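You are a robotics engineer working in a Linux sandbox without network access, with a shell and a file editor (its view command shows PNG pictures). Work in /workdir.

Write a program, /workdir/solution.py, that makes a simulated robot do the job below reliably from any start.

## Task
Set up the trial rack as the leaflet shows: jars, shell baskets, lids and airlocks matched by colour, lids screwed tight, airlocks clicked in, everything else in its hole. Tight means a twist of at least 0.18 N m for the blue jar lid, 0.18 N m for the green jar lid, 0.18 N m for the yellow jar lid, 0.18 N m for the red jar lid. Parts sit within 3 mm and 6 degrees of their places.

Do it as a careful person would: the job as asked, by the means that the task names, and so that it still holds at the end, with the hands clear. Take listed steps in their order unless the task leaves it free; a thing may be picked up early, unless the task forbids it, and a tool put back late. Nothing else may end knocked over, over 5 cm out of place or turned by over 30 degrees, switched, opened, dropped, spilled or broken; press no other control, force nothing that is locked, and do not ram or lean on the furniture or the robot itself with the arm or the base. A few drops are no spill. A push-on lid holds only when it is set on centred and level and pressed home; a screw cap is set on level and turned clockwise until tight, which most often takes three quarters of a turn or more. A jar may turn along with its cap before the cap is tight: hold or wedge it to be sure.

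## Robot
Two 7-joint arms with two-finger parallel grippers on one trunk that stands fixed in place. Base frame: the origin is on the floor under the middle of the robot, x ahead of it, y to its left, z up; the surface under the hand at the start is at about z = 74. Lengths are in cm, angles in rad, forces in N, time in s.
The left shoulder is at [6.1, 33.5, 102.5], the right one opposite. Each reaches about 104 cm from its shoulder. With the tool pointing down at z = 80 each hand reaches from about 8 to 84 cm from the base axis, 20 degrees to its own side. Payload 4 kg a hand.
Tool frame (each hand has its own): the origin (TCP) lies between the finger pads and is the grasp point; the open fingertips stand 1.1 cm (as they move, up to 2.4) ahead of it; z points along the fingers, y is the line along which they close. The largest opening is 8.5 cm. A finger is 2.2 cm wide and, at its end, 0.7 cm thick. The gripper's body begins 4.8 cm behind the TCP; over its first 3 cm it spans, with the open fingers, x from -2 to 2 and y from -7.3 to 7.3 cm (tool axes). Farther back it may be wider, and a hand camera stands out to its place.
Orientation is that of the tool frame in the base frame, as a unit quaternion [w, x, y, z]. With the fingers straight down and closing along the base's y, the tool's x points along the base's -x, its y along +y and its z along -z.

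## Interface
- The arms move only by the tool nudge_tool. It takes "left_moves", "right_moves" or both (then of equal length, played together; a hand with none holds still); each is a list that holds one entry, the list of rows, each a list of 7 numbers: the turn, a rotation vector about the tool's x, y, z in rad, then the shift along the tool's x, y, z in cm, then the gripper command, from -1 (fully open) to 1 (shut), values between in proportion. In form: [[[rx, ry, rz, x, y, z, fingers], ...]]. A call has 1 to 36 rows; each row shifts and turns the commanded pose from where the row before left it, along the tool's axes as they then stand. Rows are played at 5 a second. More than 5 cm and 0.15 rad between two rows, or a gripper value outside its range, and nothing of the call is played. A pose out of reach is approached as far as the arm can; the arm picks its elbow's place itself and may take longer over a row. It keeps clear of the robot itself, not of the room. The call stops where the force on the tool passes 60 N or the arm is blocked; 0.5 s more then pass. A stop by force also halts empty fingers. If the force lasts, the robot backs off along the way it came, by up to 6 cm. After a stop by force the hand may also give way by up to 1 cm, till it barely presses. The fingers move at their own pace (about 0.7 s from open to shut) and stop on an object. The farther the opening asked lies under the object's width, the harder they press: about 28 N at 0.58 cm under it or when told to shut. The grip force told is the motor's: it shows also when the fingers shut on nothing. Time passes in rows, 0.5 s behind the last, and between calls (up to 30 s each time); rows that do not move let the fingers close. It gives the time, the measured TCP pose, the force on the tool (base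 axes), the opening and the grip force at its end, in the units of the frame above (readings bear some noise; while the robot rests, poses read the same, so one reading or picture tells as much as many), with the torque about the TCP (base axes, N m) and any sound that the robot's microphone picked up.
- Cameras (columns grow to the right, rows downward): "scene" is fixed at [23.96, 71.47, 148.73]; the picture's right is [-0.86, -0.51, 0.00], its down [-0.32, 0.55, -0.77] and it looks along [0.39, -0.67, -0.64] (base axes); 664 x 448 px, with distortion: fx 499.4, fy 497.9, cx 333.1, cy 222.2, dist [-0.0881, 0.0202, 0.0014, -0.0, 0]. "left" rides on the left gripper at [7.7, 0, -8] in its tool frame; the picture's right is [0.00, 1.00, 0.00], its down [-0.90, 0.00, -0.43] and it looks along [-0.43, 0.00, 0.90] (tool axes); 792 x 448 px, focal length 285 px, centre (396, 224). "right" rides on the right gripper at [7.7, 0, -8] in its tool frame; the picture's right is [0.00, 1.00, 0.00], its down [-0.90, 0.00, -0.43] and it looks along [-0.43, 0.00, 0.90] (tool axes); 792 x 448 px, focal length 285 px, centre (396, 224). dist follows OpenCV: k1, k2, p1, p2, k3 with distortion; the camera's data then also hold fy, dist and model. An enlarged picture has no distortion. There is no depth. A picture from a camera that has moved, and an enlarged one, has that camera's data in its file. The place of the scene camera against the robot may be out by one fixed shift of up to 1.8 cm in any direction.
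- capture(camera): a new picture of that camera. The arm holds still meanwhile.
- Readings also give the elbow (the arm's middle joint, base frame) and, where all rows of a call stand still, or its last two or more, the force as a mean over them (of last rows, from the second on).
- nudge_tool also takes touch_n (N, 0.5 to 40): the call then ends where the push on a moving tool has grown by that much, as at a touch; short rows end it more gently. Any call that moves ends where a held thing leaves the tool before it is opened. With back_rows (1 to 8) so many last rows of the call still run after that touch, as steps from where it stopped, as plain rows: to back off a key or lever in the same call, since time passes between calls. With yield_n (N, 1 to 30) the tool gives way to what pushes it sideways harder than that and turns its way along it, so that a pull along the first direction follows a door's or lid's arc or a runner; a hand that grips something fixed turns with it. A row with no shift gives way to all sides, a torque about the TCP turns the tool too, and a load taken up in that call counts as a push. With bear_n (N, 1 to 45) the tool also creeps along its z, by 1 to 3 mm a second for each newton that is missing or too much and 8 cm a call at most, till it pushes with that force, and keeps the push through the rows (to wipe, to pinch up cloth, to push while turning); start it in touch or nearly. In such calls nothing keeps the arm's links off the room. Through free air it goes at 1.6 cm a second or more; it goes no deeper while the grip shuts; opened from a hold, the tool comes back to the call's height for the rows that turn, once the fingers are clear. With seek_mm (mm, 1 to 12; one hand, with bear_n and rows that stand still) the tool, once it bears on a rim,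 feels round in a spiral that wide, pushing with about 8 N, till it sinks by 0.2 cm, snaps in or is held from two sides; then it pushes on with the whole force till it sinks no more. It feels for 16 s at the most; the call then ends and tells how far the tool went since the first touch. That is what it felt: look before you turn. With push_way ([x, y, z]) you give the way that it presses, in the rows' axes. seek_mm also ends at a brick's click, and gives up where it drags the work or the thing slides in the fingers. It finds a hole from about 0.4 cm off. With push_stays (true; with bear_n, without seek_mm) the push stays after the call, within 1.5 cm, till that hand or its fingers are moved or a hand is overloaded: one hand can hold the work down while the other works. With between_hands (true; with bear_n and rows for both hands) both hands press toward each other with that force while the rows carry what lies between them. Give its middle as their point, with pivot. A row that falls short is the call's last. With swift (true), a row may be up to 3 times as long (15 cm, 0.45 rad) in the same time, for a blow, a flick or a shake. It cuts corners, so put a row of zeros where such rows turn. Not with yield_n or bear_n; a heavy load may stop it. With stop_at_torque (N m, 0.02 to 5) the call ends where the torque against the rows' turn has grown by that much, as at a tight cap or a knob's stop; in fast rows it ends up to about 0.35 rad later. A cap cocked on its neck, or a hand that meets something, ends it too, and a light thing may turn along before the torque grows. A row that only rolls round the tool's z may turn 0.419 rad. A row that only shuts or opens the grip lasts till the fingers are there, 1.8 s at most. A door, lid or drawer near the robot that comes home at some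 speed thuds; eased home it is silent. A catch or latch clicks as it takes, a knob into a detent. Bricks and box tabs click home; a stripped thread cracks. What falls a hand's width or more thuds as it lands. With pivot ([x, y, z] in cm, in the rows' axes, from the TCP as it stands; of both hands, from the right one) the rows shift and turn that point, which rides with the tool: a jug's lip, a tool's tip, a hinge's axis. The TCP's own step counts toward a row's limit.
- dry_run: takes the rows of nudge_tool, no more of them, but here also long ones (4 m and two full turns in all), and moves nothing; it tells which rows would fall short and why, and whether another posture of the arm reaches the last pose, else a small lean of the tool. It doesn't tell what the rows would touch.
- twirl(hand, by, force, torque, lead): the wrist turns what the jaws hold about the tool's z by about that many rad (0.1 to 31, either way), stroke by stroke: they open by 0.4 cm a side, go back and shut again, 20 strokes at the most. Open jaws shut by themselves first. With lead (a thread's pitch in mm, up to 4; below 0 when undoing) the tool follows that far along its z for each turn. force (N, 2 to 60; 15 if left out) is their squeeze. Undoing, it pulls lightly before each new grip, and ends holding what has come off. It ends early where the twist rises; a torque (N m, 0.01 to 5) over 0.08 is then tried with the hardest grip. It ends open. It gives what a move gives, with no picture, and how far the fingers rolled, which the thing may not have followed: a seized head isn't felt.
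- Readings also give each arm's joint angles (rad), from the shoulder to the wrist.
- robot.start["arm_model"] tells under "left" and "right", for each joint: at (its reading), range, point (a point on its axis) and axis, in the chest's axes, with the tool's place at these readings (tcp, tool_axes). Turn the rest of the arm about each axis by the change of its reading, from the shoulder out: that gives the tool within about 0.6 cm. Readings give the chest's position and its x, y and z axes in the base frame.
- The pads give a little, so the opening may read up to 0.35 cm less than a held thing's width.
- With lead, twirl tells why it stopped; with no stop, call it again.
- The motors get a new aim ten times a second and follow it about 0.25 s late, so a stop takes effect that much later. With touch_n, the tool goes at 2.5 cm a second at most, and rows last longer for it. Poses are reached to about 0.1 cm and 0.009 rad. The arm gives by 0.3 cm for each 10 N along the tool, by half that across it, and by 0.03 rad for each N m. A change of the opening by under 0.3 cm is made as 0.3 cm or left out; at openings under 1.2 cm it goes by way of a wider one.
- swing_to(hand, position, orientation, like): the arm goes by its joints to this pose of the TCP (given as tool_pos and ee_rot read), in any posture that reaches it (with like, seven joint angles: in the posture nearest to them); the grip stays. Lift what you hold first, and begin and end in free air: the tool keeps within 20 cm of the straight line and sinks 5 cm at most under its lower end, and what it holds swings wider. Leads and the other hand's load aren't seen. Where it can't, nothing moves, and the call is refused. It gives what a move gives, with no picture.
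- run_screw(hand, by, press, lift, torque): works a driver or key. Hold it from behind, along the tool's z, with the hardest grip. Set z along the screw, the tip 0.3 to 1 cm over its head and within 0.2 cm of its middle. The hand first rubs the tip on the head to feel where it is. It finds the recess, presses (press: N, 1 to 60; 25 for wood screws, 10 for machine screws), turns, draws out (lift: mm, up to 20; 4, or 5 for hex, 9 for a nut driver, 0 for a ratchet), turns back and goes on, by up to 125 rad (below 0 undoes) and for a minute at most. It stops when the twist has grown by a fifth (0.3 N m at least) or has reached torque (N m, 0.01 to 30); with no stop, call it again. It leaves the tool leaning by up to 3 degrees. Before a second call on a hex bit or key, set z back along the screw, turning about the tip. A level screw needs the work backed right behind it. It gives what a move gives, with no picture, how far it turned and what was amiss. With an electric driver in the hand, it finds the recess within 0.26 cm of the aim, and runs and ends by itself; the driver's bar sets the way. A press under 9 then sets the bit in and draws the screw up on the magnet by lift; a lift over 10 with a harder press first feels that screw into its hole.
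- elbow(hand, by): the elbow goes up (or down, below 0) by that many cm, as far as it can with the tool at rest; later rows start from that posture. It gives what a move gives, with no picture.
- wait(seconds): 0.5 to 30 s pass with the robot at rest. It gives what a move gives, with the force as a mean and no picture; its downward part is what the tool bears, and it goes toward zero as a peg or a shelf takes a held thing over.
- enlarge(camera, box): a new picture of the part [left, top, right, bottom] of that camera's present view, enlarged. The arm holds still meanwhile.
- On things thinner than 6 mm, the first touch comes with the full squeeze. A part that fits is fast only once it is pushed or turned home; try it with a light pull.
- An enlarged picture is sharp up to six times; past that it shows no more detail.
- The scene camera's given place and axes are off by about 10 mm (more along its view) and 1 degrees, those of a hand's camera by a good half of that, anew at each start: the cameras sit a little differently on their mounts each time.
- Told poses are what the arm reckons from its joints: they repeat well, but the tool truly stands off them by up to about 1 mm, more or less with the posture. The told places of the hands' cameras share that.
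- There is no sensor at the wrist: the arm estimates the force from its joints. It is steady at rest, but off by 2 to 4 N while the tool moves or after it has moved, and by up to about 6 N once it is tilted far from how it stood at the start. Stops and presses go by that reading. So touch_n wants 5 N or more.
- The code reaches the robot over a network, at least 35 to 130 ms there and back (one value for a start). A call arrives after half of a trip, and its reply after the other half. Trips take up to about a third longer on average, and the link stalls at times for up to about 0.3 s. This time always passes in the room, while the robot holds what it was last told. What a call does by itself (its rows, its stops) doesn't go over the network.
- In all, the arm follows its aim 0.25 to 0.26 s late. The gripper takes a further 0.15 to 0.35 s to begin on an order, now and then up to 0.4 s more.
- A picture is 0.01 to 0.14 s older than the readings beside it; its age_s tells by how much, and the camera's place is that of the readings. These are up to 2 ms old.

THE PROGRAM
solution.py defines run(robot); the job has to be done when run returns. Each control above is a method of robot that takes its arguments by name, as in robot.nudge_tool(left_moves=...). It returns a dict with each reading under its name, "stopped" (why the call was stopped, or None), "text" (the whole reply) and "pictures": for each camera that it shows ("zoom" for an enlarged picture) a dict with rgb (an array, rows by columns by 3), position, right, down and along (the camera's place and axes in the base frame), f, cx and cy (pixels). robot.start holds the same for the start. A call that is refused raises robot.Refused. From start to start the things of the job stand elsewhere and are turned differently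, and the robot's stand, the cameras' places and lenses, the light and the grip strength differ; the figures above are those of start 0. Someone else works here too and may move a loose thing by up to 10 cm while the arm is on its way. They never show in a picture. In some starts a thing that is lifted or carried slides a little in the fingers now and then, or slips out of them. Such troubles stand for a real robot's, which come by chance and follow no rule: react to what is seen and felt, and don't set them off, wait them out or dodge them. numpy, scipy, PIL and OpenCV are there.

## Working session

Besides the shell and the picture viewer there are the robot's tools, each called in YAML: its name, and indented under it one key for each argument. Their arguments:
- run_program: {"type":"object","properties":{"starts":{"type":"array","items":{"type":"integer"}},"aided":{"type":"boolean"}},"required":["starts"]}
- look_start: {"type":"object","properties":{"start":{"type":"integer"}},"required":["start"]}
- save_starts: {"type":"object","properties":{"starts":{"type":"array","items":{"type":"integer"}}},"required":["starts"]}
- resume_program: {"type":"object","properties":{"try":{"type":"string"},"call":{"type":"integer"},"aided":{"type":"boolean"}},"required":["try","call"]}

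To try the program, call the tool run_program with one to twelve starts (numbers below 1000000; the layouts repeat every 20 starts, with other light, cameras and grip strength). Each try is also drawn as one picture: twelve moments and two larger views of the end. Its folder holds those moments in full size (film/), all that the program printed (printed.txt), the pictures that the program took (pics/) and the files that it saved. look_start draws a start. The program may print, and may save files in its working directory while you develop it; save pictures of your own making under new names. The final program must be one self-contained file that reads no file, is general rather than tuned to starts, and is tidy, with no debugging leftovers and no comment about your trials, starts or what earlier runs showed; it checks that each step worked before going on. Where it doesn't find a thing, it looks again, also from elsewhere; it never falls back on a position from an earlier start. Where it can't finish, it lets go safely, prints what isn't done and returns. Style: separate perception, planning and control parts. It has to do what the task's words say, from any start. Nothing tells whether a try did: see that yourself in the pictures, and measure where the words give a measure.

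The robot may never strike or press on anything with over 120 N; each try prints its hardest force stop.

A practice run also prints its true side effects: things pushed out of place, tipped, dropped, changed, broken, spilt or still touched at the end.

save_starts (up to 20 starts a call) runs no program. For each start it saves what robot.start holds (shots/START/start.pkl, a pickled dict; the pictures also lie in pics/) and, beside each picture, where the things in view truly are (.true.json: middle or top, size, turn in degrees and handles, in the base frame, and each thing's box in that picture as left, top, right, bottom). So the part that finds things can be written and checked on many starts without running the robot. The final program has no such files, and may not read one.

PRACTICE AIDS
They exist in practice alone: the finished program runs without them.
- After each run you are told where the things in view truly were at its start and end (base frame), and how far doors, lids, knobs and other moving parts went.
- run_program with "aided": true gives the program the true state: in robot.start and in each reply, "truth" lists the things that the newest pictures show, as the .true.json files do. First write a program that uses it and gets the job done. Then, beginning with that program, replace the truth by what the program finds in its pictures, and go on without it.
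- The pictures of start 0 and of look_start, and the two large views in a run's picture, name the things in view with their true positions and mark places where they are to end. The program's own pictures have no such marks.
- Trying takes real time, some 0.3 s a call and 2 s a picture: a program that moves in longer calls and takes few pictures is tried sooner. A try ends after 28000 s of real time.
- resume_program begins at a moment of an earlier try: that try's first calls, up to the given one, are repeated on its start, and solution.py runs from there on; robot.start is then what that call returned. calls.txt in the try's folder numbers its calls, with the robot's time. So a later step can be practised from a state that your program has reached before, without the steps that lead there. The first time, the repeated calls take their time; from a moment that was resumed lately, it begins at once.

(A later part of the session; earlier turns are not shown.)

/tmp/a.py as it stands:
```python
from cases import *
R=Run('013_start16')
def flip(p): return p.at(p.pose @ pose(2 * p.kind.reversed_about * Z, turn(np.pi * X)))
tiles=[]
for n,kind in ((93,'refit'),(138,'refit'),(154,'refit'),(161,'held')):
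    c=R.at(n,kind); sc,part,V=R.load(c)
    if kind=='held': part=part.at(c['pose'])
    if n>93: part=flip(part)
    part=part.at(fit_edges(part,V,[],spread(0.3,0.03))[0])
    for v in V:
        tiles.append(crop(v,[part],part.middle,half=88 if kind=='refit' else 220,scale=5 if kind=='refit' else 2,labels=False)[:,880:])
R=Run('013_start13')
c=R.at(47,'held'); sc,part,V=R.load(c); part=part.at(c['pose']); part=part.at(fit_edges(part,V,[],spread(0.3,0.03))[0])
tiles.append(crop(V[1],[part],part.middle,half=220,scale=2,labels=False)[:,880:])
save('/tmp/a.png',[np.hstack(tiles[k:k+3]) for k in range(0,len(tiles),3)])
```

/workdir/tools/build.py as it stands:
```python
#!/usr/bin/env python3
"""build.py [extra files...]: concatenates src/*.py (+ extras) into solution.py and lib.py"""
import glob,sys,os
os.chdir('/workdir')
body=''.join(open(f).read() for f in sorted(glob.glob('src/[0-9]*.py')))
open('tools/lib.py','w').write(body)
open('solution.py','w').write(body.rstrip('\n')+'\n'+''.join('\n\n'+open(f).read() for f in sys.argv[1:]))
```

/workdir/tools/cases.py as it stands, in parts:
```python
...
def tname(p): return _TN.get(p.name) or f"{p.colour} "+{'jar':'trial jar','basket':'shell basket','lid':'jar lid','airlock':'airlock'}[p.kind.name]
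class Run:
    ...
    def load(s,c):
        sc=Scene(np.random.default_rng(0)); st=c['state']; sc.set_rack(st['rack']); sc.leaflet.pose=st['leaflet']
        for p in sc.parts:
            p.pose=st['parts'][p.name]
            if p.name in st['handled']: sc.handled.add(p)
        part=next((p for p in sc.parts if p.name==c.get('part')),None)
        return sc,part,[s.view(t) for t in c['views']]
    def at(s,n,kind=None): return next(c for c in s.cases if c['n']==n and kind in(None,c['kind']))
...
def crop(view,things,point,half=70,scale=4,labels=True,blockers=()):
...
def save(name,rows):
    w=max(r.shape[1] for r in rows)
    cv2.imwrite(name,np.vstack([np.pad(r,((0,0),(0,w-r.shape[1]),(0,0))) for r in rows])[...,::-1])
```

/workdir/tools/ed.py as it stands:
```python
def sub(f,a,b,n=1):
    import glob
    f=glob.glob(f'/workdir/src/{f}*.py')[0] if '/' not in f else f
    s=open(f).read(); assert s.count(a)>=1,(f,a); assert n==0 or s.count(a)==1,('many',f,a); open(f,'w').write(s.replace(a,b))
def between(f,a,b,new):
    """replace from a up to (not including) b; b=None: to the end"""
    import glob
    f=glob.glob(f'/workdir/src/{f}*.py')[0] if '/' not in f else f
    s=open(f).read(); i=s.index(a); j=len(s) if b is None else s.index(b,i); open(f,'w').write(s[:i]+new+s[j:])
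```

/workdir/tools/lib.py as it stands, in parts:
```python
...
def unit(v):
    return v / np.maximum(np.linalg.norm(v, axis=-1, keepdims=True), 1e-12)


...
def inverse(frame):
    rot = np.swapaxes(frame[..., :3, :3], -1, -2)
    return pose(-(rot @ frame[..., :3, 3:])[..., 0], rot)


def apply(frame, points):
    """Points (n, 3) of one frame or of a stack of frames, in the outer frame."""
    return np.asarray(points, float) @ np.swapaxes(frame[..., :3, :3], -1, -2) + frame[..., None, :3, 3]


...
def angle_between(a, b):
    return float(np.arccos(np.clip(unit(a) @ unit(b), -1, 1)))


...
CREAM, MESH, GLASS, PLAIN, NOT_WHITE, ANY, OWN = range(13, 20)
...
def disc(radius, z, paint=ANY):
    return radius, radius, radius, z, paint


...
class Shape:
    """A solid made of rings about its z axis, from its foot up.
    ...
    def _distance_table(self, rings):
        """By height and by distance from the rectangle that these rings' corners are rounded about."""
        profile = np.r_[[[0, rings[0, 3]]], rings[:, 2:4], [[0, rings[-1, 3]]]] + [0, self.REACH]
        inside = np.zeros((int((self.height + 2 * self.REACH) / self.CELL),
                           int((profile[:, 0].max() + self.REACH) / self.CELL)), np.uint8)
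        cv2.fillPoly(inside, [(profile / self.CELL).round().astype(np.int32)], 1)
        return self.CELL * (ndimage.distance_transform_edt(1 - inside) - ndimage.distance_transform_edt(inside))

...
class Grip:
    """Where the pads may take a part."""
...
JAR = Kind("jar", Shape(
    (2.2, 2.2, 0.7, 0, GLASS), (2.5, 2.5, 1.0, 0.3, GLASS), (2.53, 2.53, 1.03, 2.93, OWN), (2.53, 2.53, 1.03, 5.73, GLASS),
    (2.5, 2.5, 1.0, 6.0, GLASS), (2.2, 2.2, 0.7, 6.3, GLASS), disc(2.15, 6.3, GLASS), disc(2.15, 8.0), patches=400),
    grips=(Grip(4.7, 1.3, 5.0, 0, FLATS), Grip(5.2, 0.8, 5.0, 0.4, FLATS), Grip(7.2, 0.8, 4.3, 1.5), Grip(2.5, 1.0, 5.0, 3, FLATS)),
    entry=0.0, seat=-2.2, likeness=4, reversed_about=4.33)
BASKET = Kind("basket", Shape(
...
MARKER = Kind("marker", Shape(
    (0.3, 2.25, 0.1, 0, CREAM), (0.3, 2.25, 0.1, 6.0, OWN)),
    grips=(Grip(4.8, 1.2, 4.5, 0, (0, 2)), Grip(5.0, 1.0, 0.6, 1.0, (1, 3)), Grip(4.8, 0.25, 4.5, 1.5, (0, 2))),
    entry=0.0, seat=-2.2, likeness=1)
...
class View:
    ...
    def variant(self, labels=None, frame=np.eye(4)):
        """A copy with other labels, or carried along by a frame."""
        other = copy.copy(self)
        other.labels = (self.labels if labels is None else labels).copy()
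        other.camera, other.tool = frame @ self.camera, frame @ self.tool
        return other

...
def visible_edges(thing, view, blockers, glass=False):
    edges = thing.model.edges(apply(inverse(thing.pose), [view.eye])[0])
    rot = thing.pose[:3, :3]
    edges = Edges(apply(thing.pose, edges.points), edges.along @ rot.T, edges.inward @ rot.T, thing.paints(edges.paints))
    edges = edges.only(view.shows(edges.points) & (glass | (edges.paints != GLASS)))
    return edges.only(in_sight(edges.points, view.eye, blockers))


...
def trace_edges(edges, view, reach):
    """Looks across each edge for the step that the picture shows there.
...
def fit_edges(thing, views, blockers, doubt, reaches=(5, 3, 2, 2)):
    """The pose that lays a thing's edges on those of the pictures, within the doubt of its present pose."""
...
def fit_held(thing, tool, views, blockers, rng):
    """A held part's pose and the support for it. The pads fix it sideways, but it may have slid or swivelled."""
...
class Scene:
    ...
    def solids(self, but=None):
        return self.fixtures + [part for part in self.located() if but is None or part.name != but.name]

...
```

View /tmp/a.png

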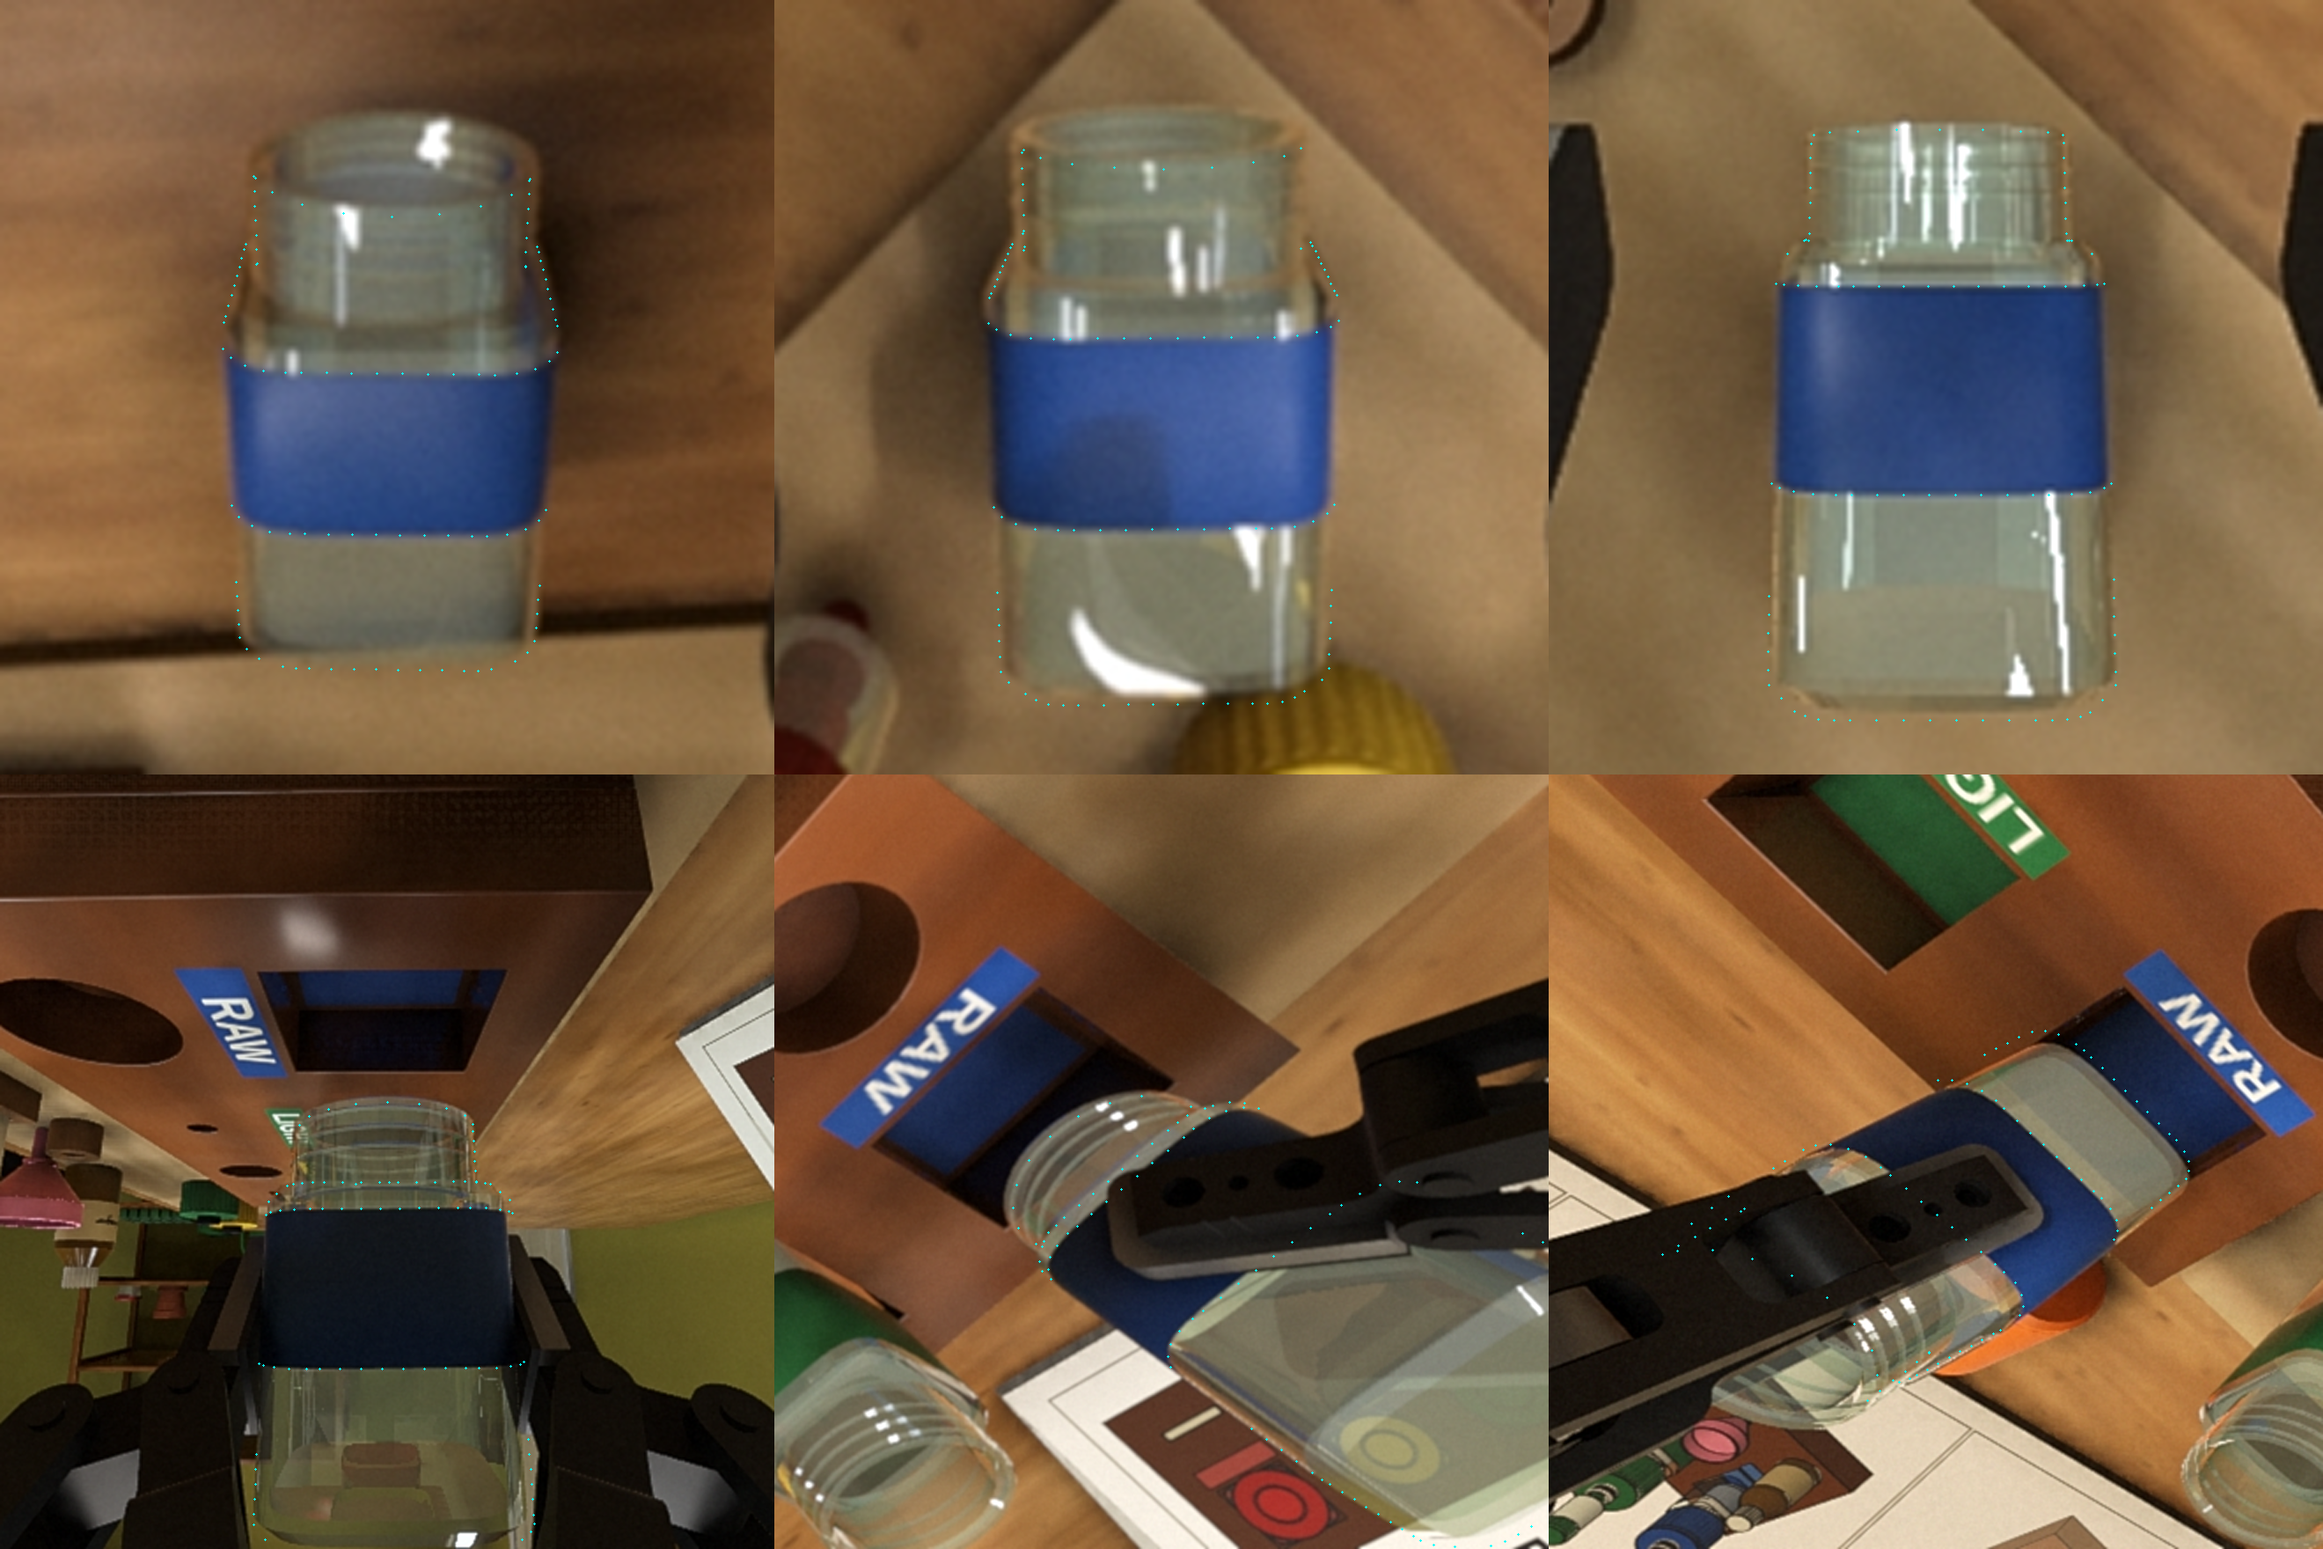

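```bash
cd /workdir/tools; cat > /tmp/e.py <<'EOF'
from ed import *
sub('20','''        return self.CELL * (ndimage.distance_transform_edt(1 - inside) - ndimage.distance_transform_edt(inside))''',
'''        return self.CELL * (ndimage.distance_transform_edt(1 - inside) - ndimage.distance_transform_edt(inside) + inside)''')
sub('20','(2.53, 2.53, 1.03, 2.93, OWN), (2.53, 2.53, 1.03, 5.73, GLASS)','(2.53, 2.53, 1.03, 2.8, OWN), (2.53, 2.53, 1.03, 5.6, GLASS)')
sub('20','reversed_about=4.33','reversed_about=4.2')
EOF
./py /tmp/e.py; python3 build.py; ./py /tmp/a.py
```

```text
(no output)
```

View /tmp/a.png

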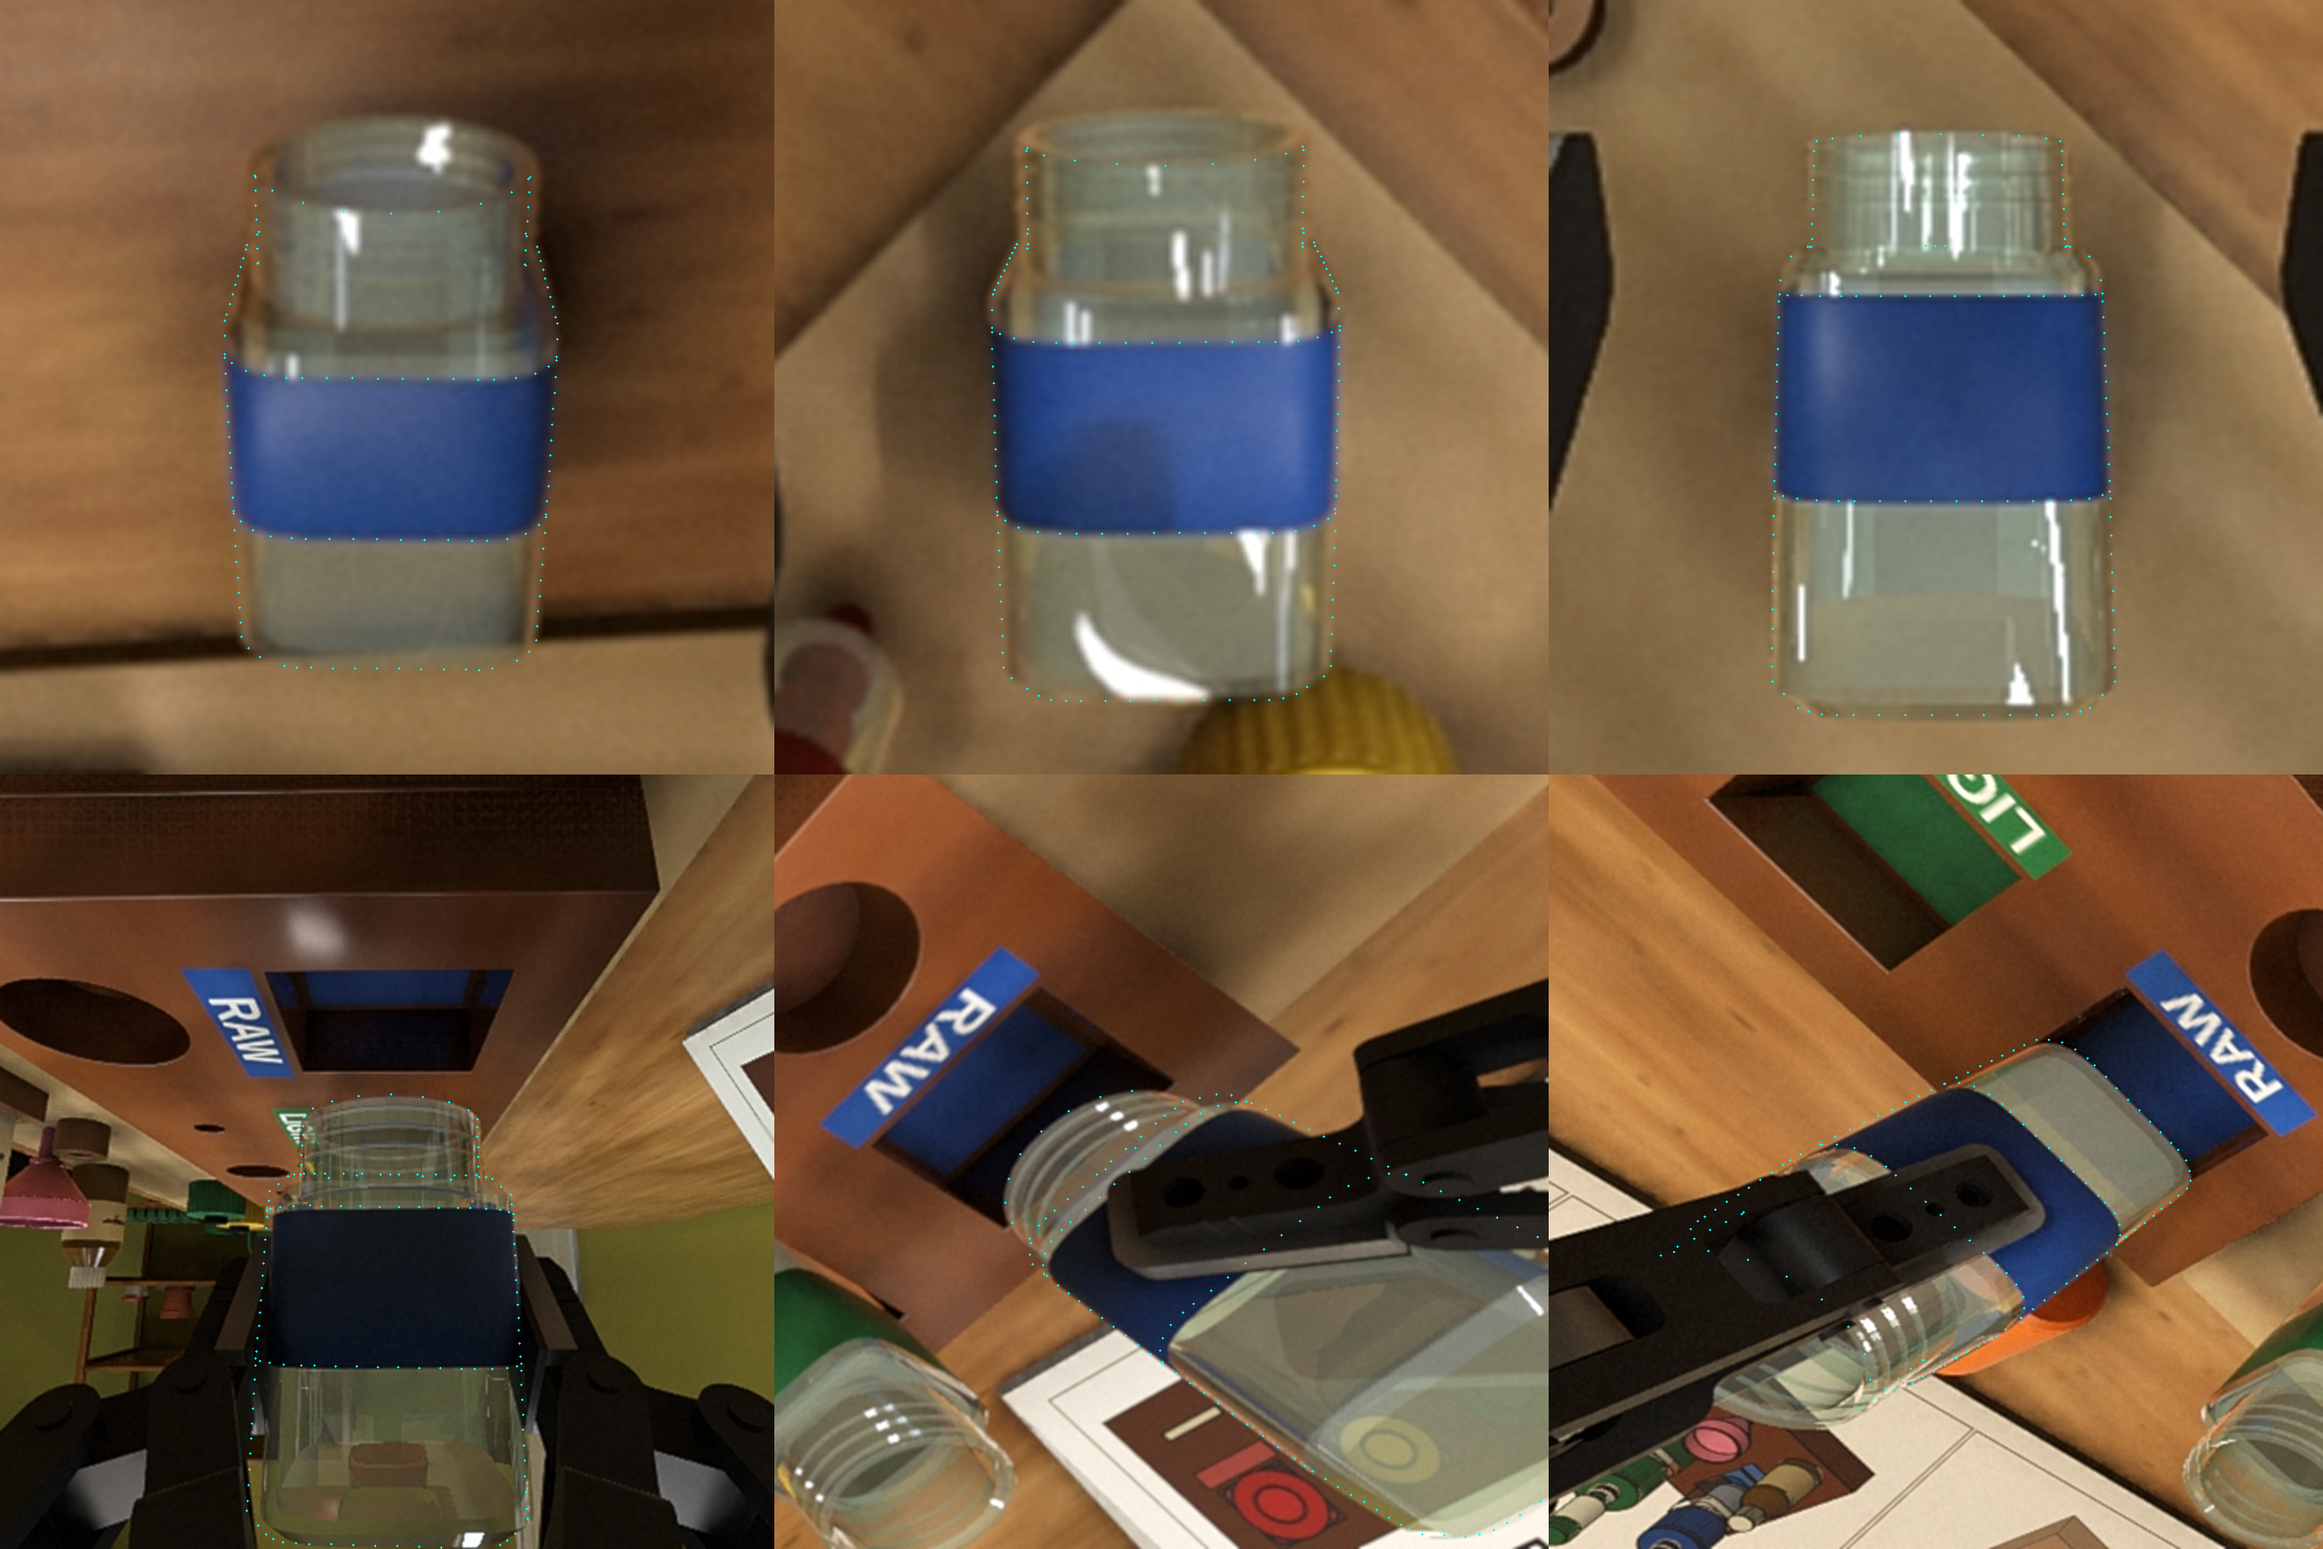

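```bash
cd /workdir/tools; cat > /tmp/a.py <<'EOF'
from cases import *
data=[]
for d in ('013_start1','013_start3','013_start7','013_start12','013_start13','013_start16'):
    R=Run(d)
    for c in R.cases:
        if c['kind']=='held' and c['part'].endswith('jar') and len(c['views'])==2 and not(d.endswith('16') and c['part']=='blue jar'):
            sc,part,V=R.load(c); part=part.at(c['pose']); data.append((part,V))
print(len(data))
def jar(w,r,a,b):
    return Shape((2.2, 2.2, r-0.33, 0, GLASS), (w-.03,w-.03,r-.03, 0.3, GLASS), (w,w,r,a, OWN), (w,w,r,b, GLASS),
    (w-.03,w-.03,r-.03, 6.0, GLASS), (w-.33,w-.33,r-.33, 6.3, GLASS), disc(2.15, 6.3, GLASS), disc(2.15, 8.0), patches=400)
for w,r,a,b in [(2.53,1.03,2.8,5.6),(2.53,1.15,2.8,5.6),(2.53,1.25,2.8,5.6),(2.53,1.35,2.8,5.6),(2.5,1.1,2.8,5.6),(2.5,1.2,2.8,5.6),(2.47,1.1,2.8,5.6),(2.56,1.3,2.8,5.6),(2.53,1.25,2.77,5.63),(2.53,1.25,2.83,5.57)]:
    sh=jar(w,r,a,b); res=[];sup=[]
    for part,V in data:
        th=replace(part,model=sh)
        pl,ev=fit_edges(th,V,[],np.array([0.15,0.15,0.15,0.02,0.02,0.02]),(6,4,3,2))
        sup.append(ev.support)
        for v in V:
            e=visible_edges(th.at(pl),v,[]); 
            if len(e.points): res.append(trace_edges(e,v,3)[1])
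    res=np.concatenate(res); res=res[np.isfinite(res)]
    print(w,r,a,b,'sup %.3f'%np.mean(sup),'med|res| %.3f mean %.3f'%(np.median(np.abs(res)),res.mean()))
EOF
./py /tmp/a.py
```

```text
22
2.53 1.03 2.8 5.6 sup 0.683 med|res| 0.743 mean -0.239
2.53 1.15 2.8 5.6 sup 0.838 med|res| 0.425 mean -0.067
2.53 1.25 2.8 5.6 sup 0.872 med|res| 0.370 mean 0.075
2.53 1.35 2.8 5.6 sup 0.780 med|res| 0.455 mean 0.190
2.5 1.1 2.8 5.6 sup 0.888 med|res| 0.425 mean 0.094
2.5 1.2 2.8 5.6 sup 0.771 med|res| 0.509 mean 0.207
2.47 1.1 2.8 5.6 sup 0.725 med|res| 0.623 mean 0.282
2.56 1.3 2.8 5.6 sup 0.823 med|res| 0.461 mean -0.113
2.53 1.25 2.77 5.63 sup 0.846 med|res| 0.415 mean -0.086
2.53 1.25 2.83 5.57 sup 0.819 med|res| 0.532 mean 0.252
```

```bash
cd /workdir/tools; cat > /tmp/e.py <<'EOF'
from ed import *
between('20','    (2.2, 2.2, 0.7, 0, GLASS), (2.5','    grips=(Grip(4.7','''    (2.2, 2.2, 0.88, 0, GLASS), (2.5, 2.5, 1.18, 0.3, GLASS), (2.52, 2.52, 1.2, 2.8, OWN), (2.52, 2.52, 1.2, 5.6, GLASS),
    (2.5, 2.5, 1.18, 6.0, GLASS), (2.2, 2.2, 0.88, 6.3, GLASS), disc(2.15, 6.3, GLASS), disc(2.15, 8.0), patches=400),
''')
EOF
./py /tmp/e.py; python3 build.py; cat > b_held.py <<'EOF'
"""benchmark of fit_held against the logged truth"""
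from cases import *
from collections import defaultdict
err=defaultdict(list); rings=defaultdict(list)
for d in sys.argv[1:]:
    R=Run(d)
    for c in R.cases:
        if c['kind']!='held' or len(c['views'])<2: continue
        sc,part,V=R.load(c); t=c['truth'].get(tname(part)); V[0]=V[0].variant(V[0].all_labels)
        pl,sup=fit_held(part.at(c['pose']),c['tool'],V,sc.solids(),sc.rng); th=part.at(pl)
        for v in V:
            e=visible_edges(th,v,sc.solids())
            if len(e.points):
                o=trace_edges(e,v,3)[1]*np.linalg.norm(e.points-v.eye,axis=1)/v.focal; loc=apply(inverse(pl),e.points); ring=np.abs(unit(e.along)@pl[:3,2])<0.1
                for oo,l,r,i in zip(o,loc,ring,unit(e.inward)@pl[:3,:3]):
                    if np.isfinite(oo): rings[part.kind.name,('ring %.2f r%.1f'%(l[2],np.hypot(*l[:2])*(part.kind not in(JAR,MARKER))) + ' in z%+.0f'%i[2]) if r else 'side %.0f'%l[2]].append(oo)
        if t and t['tilt']<170:
            e=np.r_[th.middle-t['centre'],np.degrees(angle_between(pl[:3,2],Z))-t['tilt'],sup]; err[part.kind.name].append(e)
            if np.abs(e[:2]).max()>0.14 or abs(e[3])>1.6 or sup<0.65: print(d,c['n'],part.name,e)
for k,e in err.items(): e=np.array(e); print(k,len(e),'mean',e.mean(0),'std',e.std(0))
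if os.environ.get('RINGS'):
  for k in sorted(rings):
    if len(rings[k])>60: print(k,len(rings[k]),'%.3f +- %.3f'%(np.median(rings[k]),np.std(rings[k])))
EOF
RINGS=1 ./py b_held.py 013_start{1,3,7,12,13,16}
```

```text
013_start1 366 yellow jar [ 0.1   0.18 -0.11 -0.73  0.9 ]
013_start1 403 yellow basket [-0.02  0.01  0.   -0.39  0.63]
013_start1 613 marker [ 0.2   0.02 -0.13  0.46  0.82]
013_start1 618 marker [ 0.24  0.04 -0.12  0.19  0.72]
013_start1 624 marker [ 0.17 -0.03 -0.47 13.77  0.64]
013_start1 627 marker [ 0.3   0.01 -0.25 -1.77  0.72]
013_start3 728 marker [ 0.06 -0.   -0.37  7.24  0.7 ]
013_start7 48 green jar [ 0.07 -0.15  0.09 -0.65  0.99]
013_start7 183 yellow jar [ 0.02 -0.16  0.09 -0.4   0.85]
013_start7 672 marker [ 0.12 -0.07  0.   -0.52  0.62]
013_start12 118 blue basket [-0.21  0.08 -0.07  0.37  0.89]
013_start12 378 funnel [-0.15  0.09 -0.01 -0.32  0.91]
013_start12 457 bottle [-0.17  0.05  0.11  0.48  0.86]
013_start12 488 marker [ 0.18  0.08 -0.35 -3.17  0.79]
013_start12 491 marker [ 0.23  0.01 -0.29 -3.25  0.76]
013_start12 497 marker [ 0.27 -0.01 -0.39 -2.36  0.78]
013_start12 500 marker [ 0.28 -0.08 -0.3   3.5   0.76]
013_start12 503 marker [ 0.15  0.04 -0.14 -0.39  0.82]
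013_start13 123 green jar [0.16 0.02 0.05 0.32 0.98]
013_start13 398 red basket [ 0.2  -0.01  0.04 -0.63  0.89]
013_start13 687 marker [ 0.38 -0.   -0.12  2.31  0.67]
013_start13 692 marker [ 0.35 -0.03 -0.28  0.92  0.69]
013_start13 695 marker [ 0.36 -0.05 -0.64  7.81  0.71]
013_start13 700 marker [ 0.32 -0.04 -0.28  0.57  0.81]
013_start16 490 green airlock [ 0.07  0.19 -0.03  1.16  0.72]
013_start16 582 marker [ 0.31  0.16 -0.15  0.26  0.68]
013_start16 587 marker [ 0.21  0.01 -0.23  0.08  0.81]
jar 22 mean [0.03 0.02 0.03 0.08 0.93] std [0.07 0.08 0.05 0.41 0.04]
basket 20 mean [0.02 0.02 0.01 0.   0.84] std [0.09 0.05 0.05 0.51 0.09]
lid 8 mean [ 0.04  0.01 -0.02 -0.04  0.8 ] std [0.05 0.05 0.03 0.53 0.05]
airlock 8 mean [-0.    0.03  0.03 -0.01  0.82] std [0.07 0.08 0.03 0.6  0.06]
funnel 6 mean [ 0.    0.07 -0.04 -0.02  0.88] std [0.08 0.02 0.03 0.38 0.03]
bottle 6 mean [-0.01  0.04  0.05  0.3   0.79] std [0.08 0.01 0.04 0.16 0.07]
marker 21 mean [ 0.22  0.01 -0.24  1.21  0.74] std [0.1  0.06 0.15 3.91 0.07]
cup 6 mean [-0.02  0.01  0.04  0.31  0.85] std [0.07 0.04 0.06 0.15 0.03]
('airlock', 'ring 0.12 r0.5 in z+1') 192 -0.014 +- 0.051
('airlock', 'ring 1.00 r0.8 in z+1') 211 -0.041 +- 0.097
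('airlock', 'ring 5.00 r1.5 in z+1') 348 -0.000 +- 0.033
('airlock', 'ring 6.00 r1.5 in z+1') 296 -0.010 +- 0.046
('airlock', 'ring 6.20 r1.3 in z+0') 122 0.003 +- 0.017
('airlock', 'ring 6.20 r1.3 in z-0') 117 -0.005 +- 0.027
('airlock', 'side 1') 76 0.001 +- 0.037
('basket', 'ring 5.80 r2.2 in z+1') 461 -0.007 +- 0.045
('basket', 'ring 7.20 r1.6 in z+0') 472 -0.010 +- 0.039
('basket', 'ring 7.20 r1.6 in z-0') 472 -0.011 +- 0.041
('basket', 'ring 7.20 r2.2 in z+0') 546 -0.013 +- 0.040
('basket', 'ring 7.20 r2.2 in z-0') 549 -0.009 +- 0.040
('basket', 'side 6') 107 0.005 +- 0.051
('basket', 'side 7') 167 -0.015 +- 0.057
('bottle', 'ring 0.30 r2.1 in z+1') 197 -0.001 +- 0.041
('bottle', 'ring 3.00 r2.1 in z+1') 187 0.027 +- 0.037
('bottle', 'ring 3.00 r2.1 in z-1') 186 -0.027 +- 0.036
('bottle', 'ring 5.80 r2.1 in z+1') 104 -0.030 +- 0.046
('bottle', 'ring 5.80 r2.1 in z-1') 105 0.030 +- 0.047
('bottle', 'ring 8.00 r1.2 in z+1') 127 0.013 +- 0.030
('bottle', 'ring 9.50 r1.2 in z+0') 108 -0.006 +- 0.034
('bottle', 'ring 9.50 r1.2 in z-0') 109 0.008 +- 0.034
('cup', 'ring 0.25 r1.7 in z+1') 184 0.006 +- 0.044
('cup', 'ring 4.55 r1.5 in z+0') 137 0.017 +- 0.034
('cup', 'ring 4.55 r1.5 in z-0') 144 0.025 +- 0.035
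('cup', 'ring 4.55 r1.7 in z+0') 139 -0.020 +- 0.050
('cup', 'ring 4.55 r1.7 in z-0') 135 -0.025 +- 0.048
('funnel', 'ring -0.00 r0.6 in z+1') 77 -0.051 +- 0.051
('funnel', 'ring 4.70 r2.6 in z+1') 105 0.037 +- 0.029
('funnel', 'ring 5.80 r2.4 in z+0') 190 0.000 +- 0.032
('funnel', 'ring 5.80 r2.4 in z-0') 180 -0.005 +- 0.028
('funnel', 'ring 5.80 r2.6 in z+0') 179 -0.002 +- 0.037
('funnel', 'ring 5.80 r2.6 in z-0') 164 -0.008 +- 0.033
('jar', 'ring 2.80 r0.0 in z+1') 775 0.005 +- 0.032
('jar', 'ring 5.60 r0.0 in z-1') 542 -0.003 +- 0.029
('jar', 'side 3') 127 -0.002 +- 0.035
('jar', 'side 4') 268 0.004 +- 0.036
('jar', 'side 5') 250 0.006 +- 0.031
('lid', 'ring -0.00 r2.7 in z+1') 247 -0.020 +- 0.048
('lid', 'ring 0.00 r2.7 in z+1') 320 -0.019 +- 0.046
('lid', 'ring 3.10 r1.1 in z+0') 247 -0.008 +- 0.034
('lid', 'ring 3.10 r1.1 in z+1') 374 0.001 +- 0.024
('lid', 'ring 3.10 r1.1 in z-0') 240 -0.003 +- 0.031
('lid', 'ring 3.10 r2.7 in z+0') 594 -0.014 +- 0.044
('lid', 'ring 3.10 r2.7 in z-0') 583 -0.006 +- 0.041
('lid', 'ring 3.80 r1.1 in z+0') 442 0.025 +- 0.050
('lid', 'ring 3.80 r1.1 in z-0') 447 0.029 +- 0.054
('lid', 'side 0') 100 0.009 +- 0.036
('lid', 'side 1') 159 0.006 +- 0.041
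('lid', 'side 2') 170 0.003 +- 0.043
('lid', 'side 3') 128 0.005 +- 0.044
('marker', 'ring -0.00 r0.0 in z+1') 414 -0.004 +- 0.059
('marker', 'ring 0.00 r0.0 in z+1') 390 -0.007 +- 0.067
('marker', 'ring 6.00 r0.0 in z+0') 528 -0.001 +- 0.049
('marker', 'ring 6.00 r0.0 in z-0') 573 0.007 +- 0.049
('marker', 'ring 6.00 r0.0 in z-1') 363 0.021 +- 0.042
('marker', 'side 0') 105 0.026 +- 0.080
('marker', 'side 1') 201 0.020 +- 0.072
('marker', 'side 2') 190 0.023 +- 0.061
('marker', 'side 3') 118 0.021 +- 0.045
('marker', 'side 4') 121 -0.019 +- 0.048
('marker', 'side 5') 122 -0.015 +- 0.052
```

```bash
cd /workdir/tools; cat > /tmp/a.py <<'EOF'
from cases import *
tiles=[]
for d,n in (('013_start1',613),('013_start12',488),('013_start13',687),('013_start16',582)):
    R=Run(d); c=R.at(n,'held'); sc,part,V=R.load(c); V[0]=V[0].variant(V[0].all_labels)
    pl,sup=fit_held(part.at(c['pose']),c['tool'],V,sc.solids(),sc.rng); th=part.at(pl); print(th.middle,c['truth'].get(tname(part)))
    a=crop(V[0],[th],th.middle,half=110,scale=2,labels=False); b=crop(V[1],[th],th.middle,half=110,scale=2,labels=False)
    tiles.append(np.hstack([a,b]))
save('/tmp/a.png',tiles)
EOF
./py /tmp/a.py
```

```text
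[ 54.8  -12.48  82.87] {'name': 'batch marker', 'centre': [54.6, -12.5, 83.0], 'size': [4.5, 0.6, 6.0], 'yaw': -89.0, 'tilt': 0, 'foot_top_z': [80.0, 86.0]}
[49.48 -2.32 82.25] {'name': 'batch marker', 'centre': [49.3, -2.4, 82.6], 'size': [4.5, 0.6, 6.0], 'yaw': -88.0, 'tilt': 4, 'foot_top_z': [79.6, 85.7]}
[49.88 -7.5  82.88] {'name': 'batch marker', 'centre': [49.5, -7.5, 83.0], 'size': [4.5, 0.6, 6.0], 'yaw': -90.0, 'tilt': 0, 'foot_top_z': [79.9, 86.0]}
[ 44.61 -22.34  82.75] {'name': 'batch marker', 'centre': [44.3, -22.5, 82.9], 'size': [4.5, 0.6, 6.0], 'yaw': -90.0, 'tilt': 0, 'foot_top_z': [79.9, 86.0]}
```

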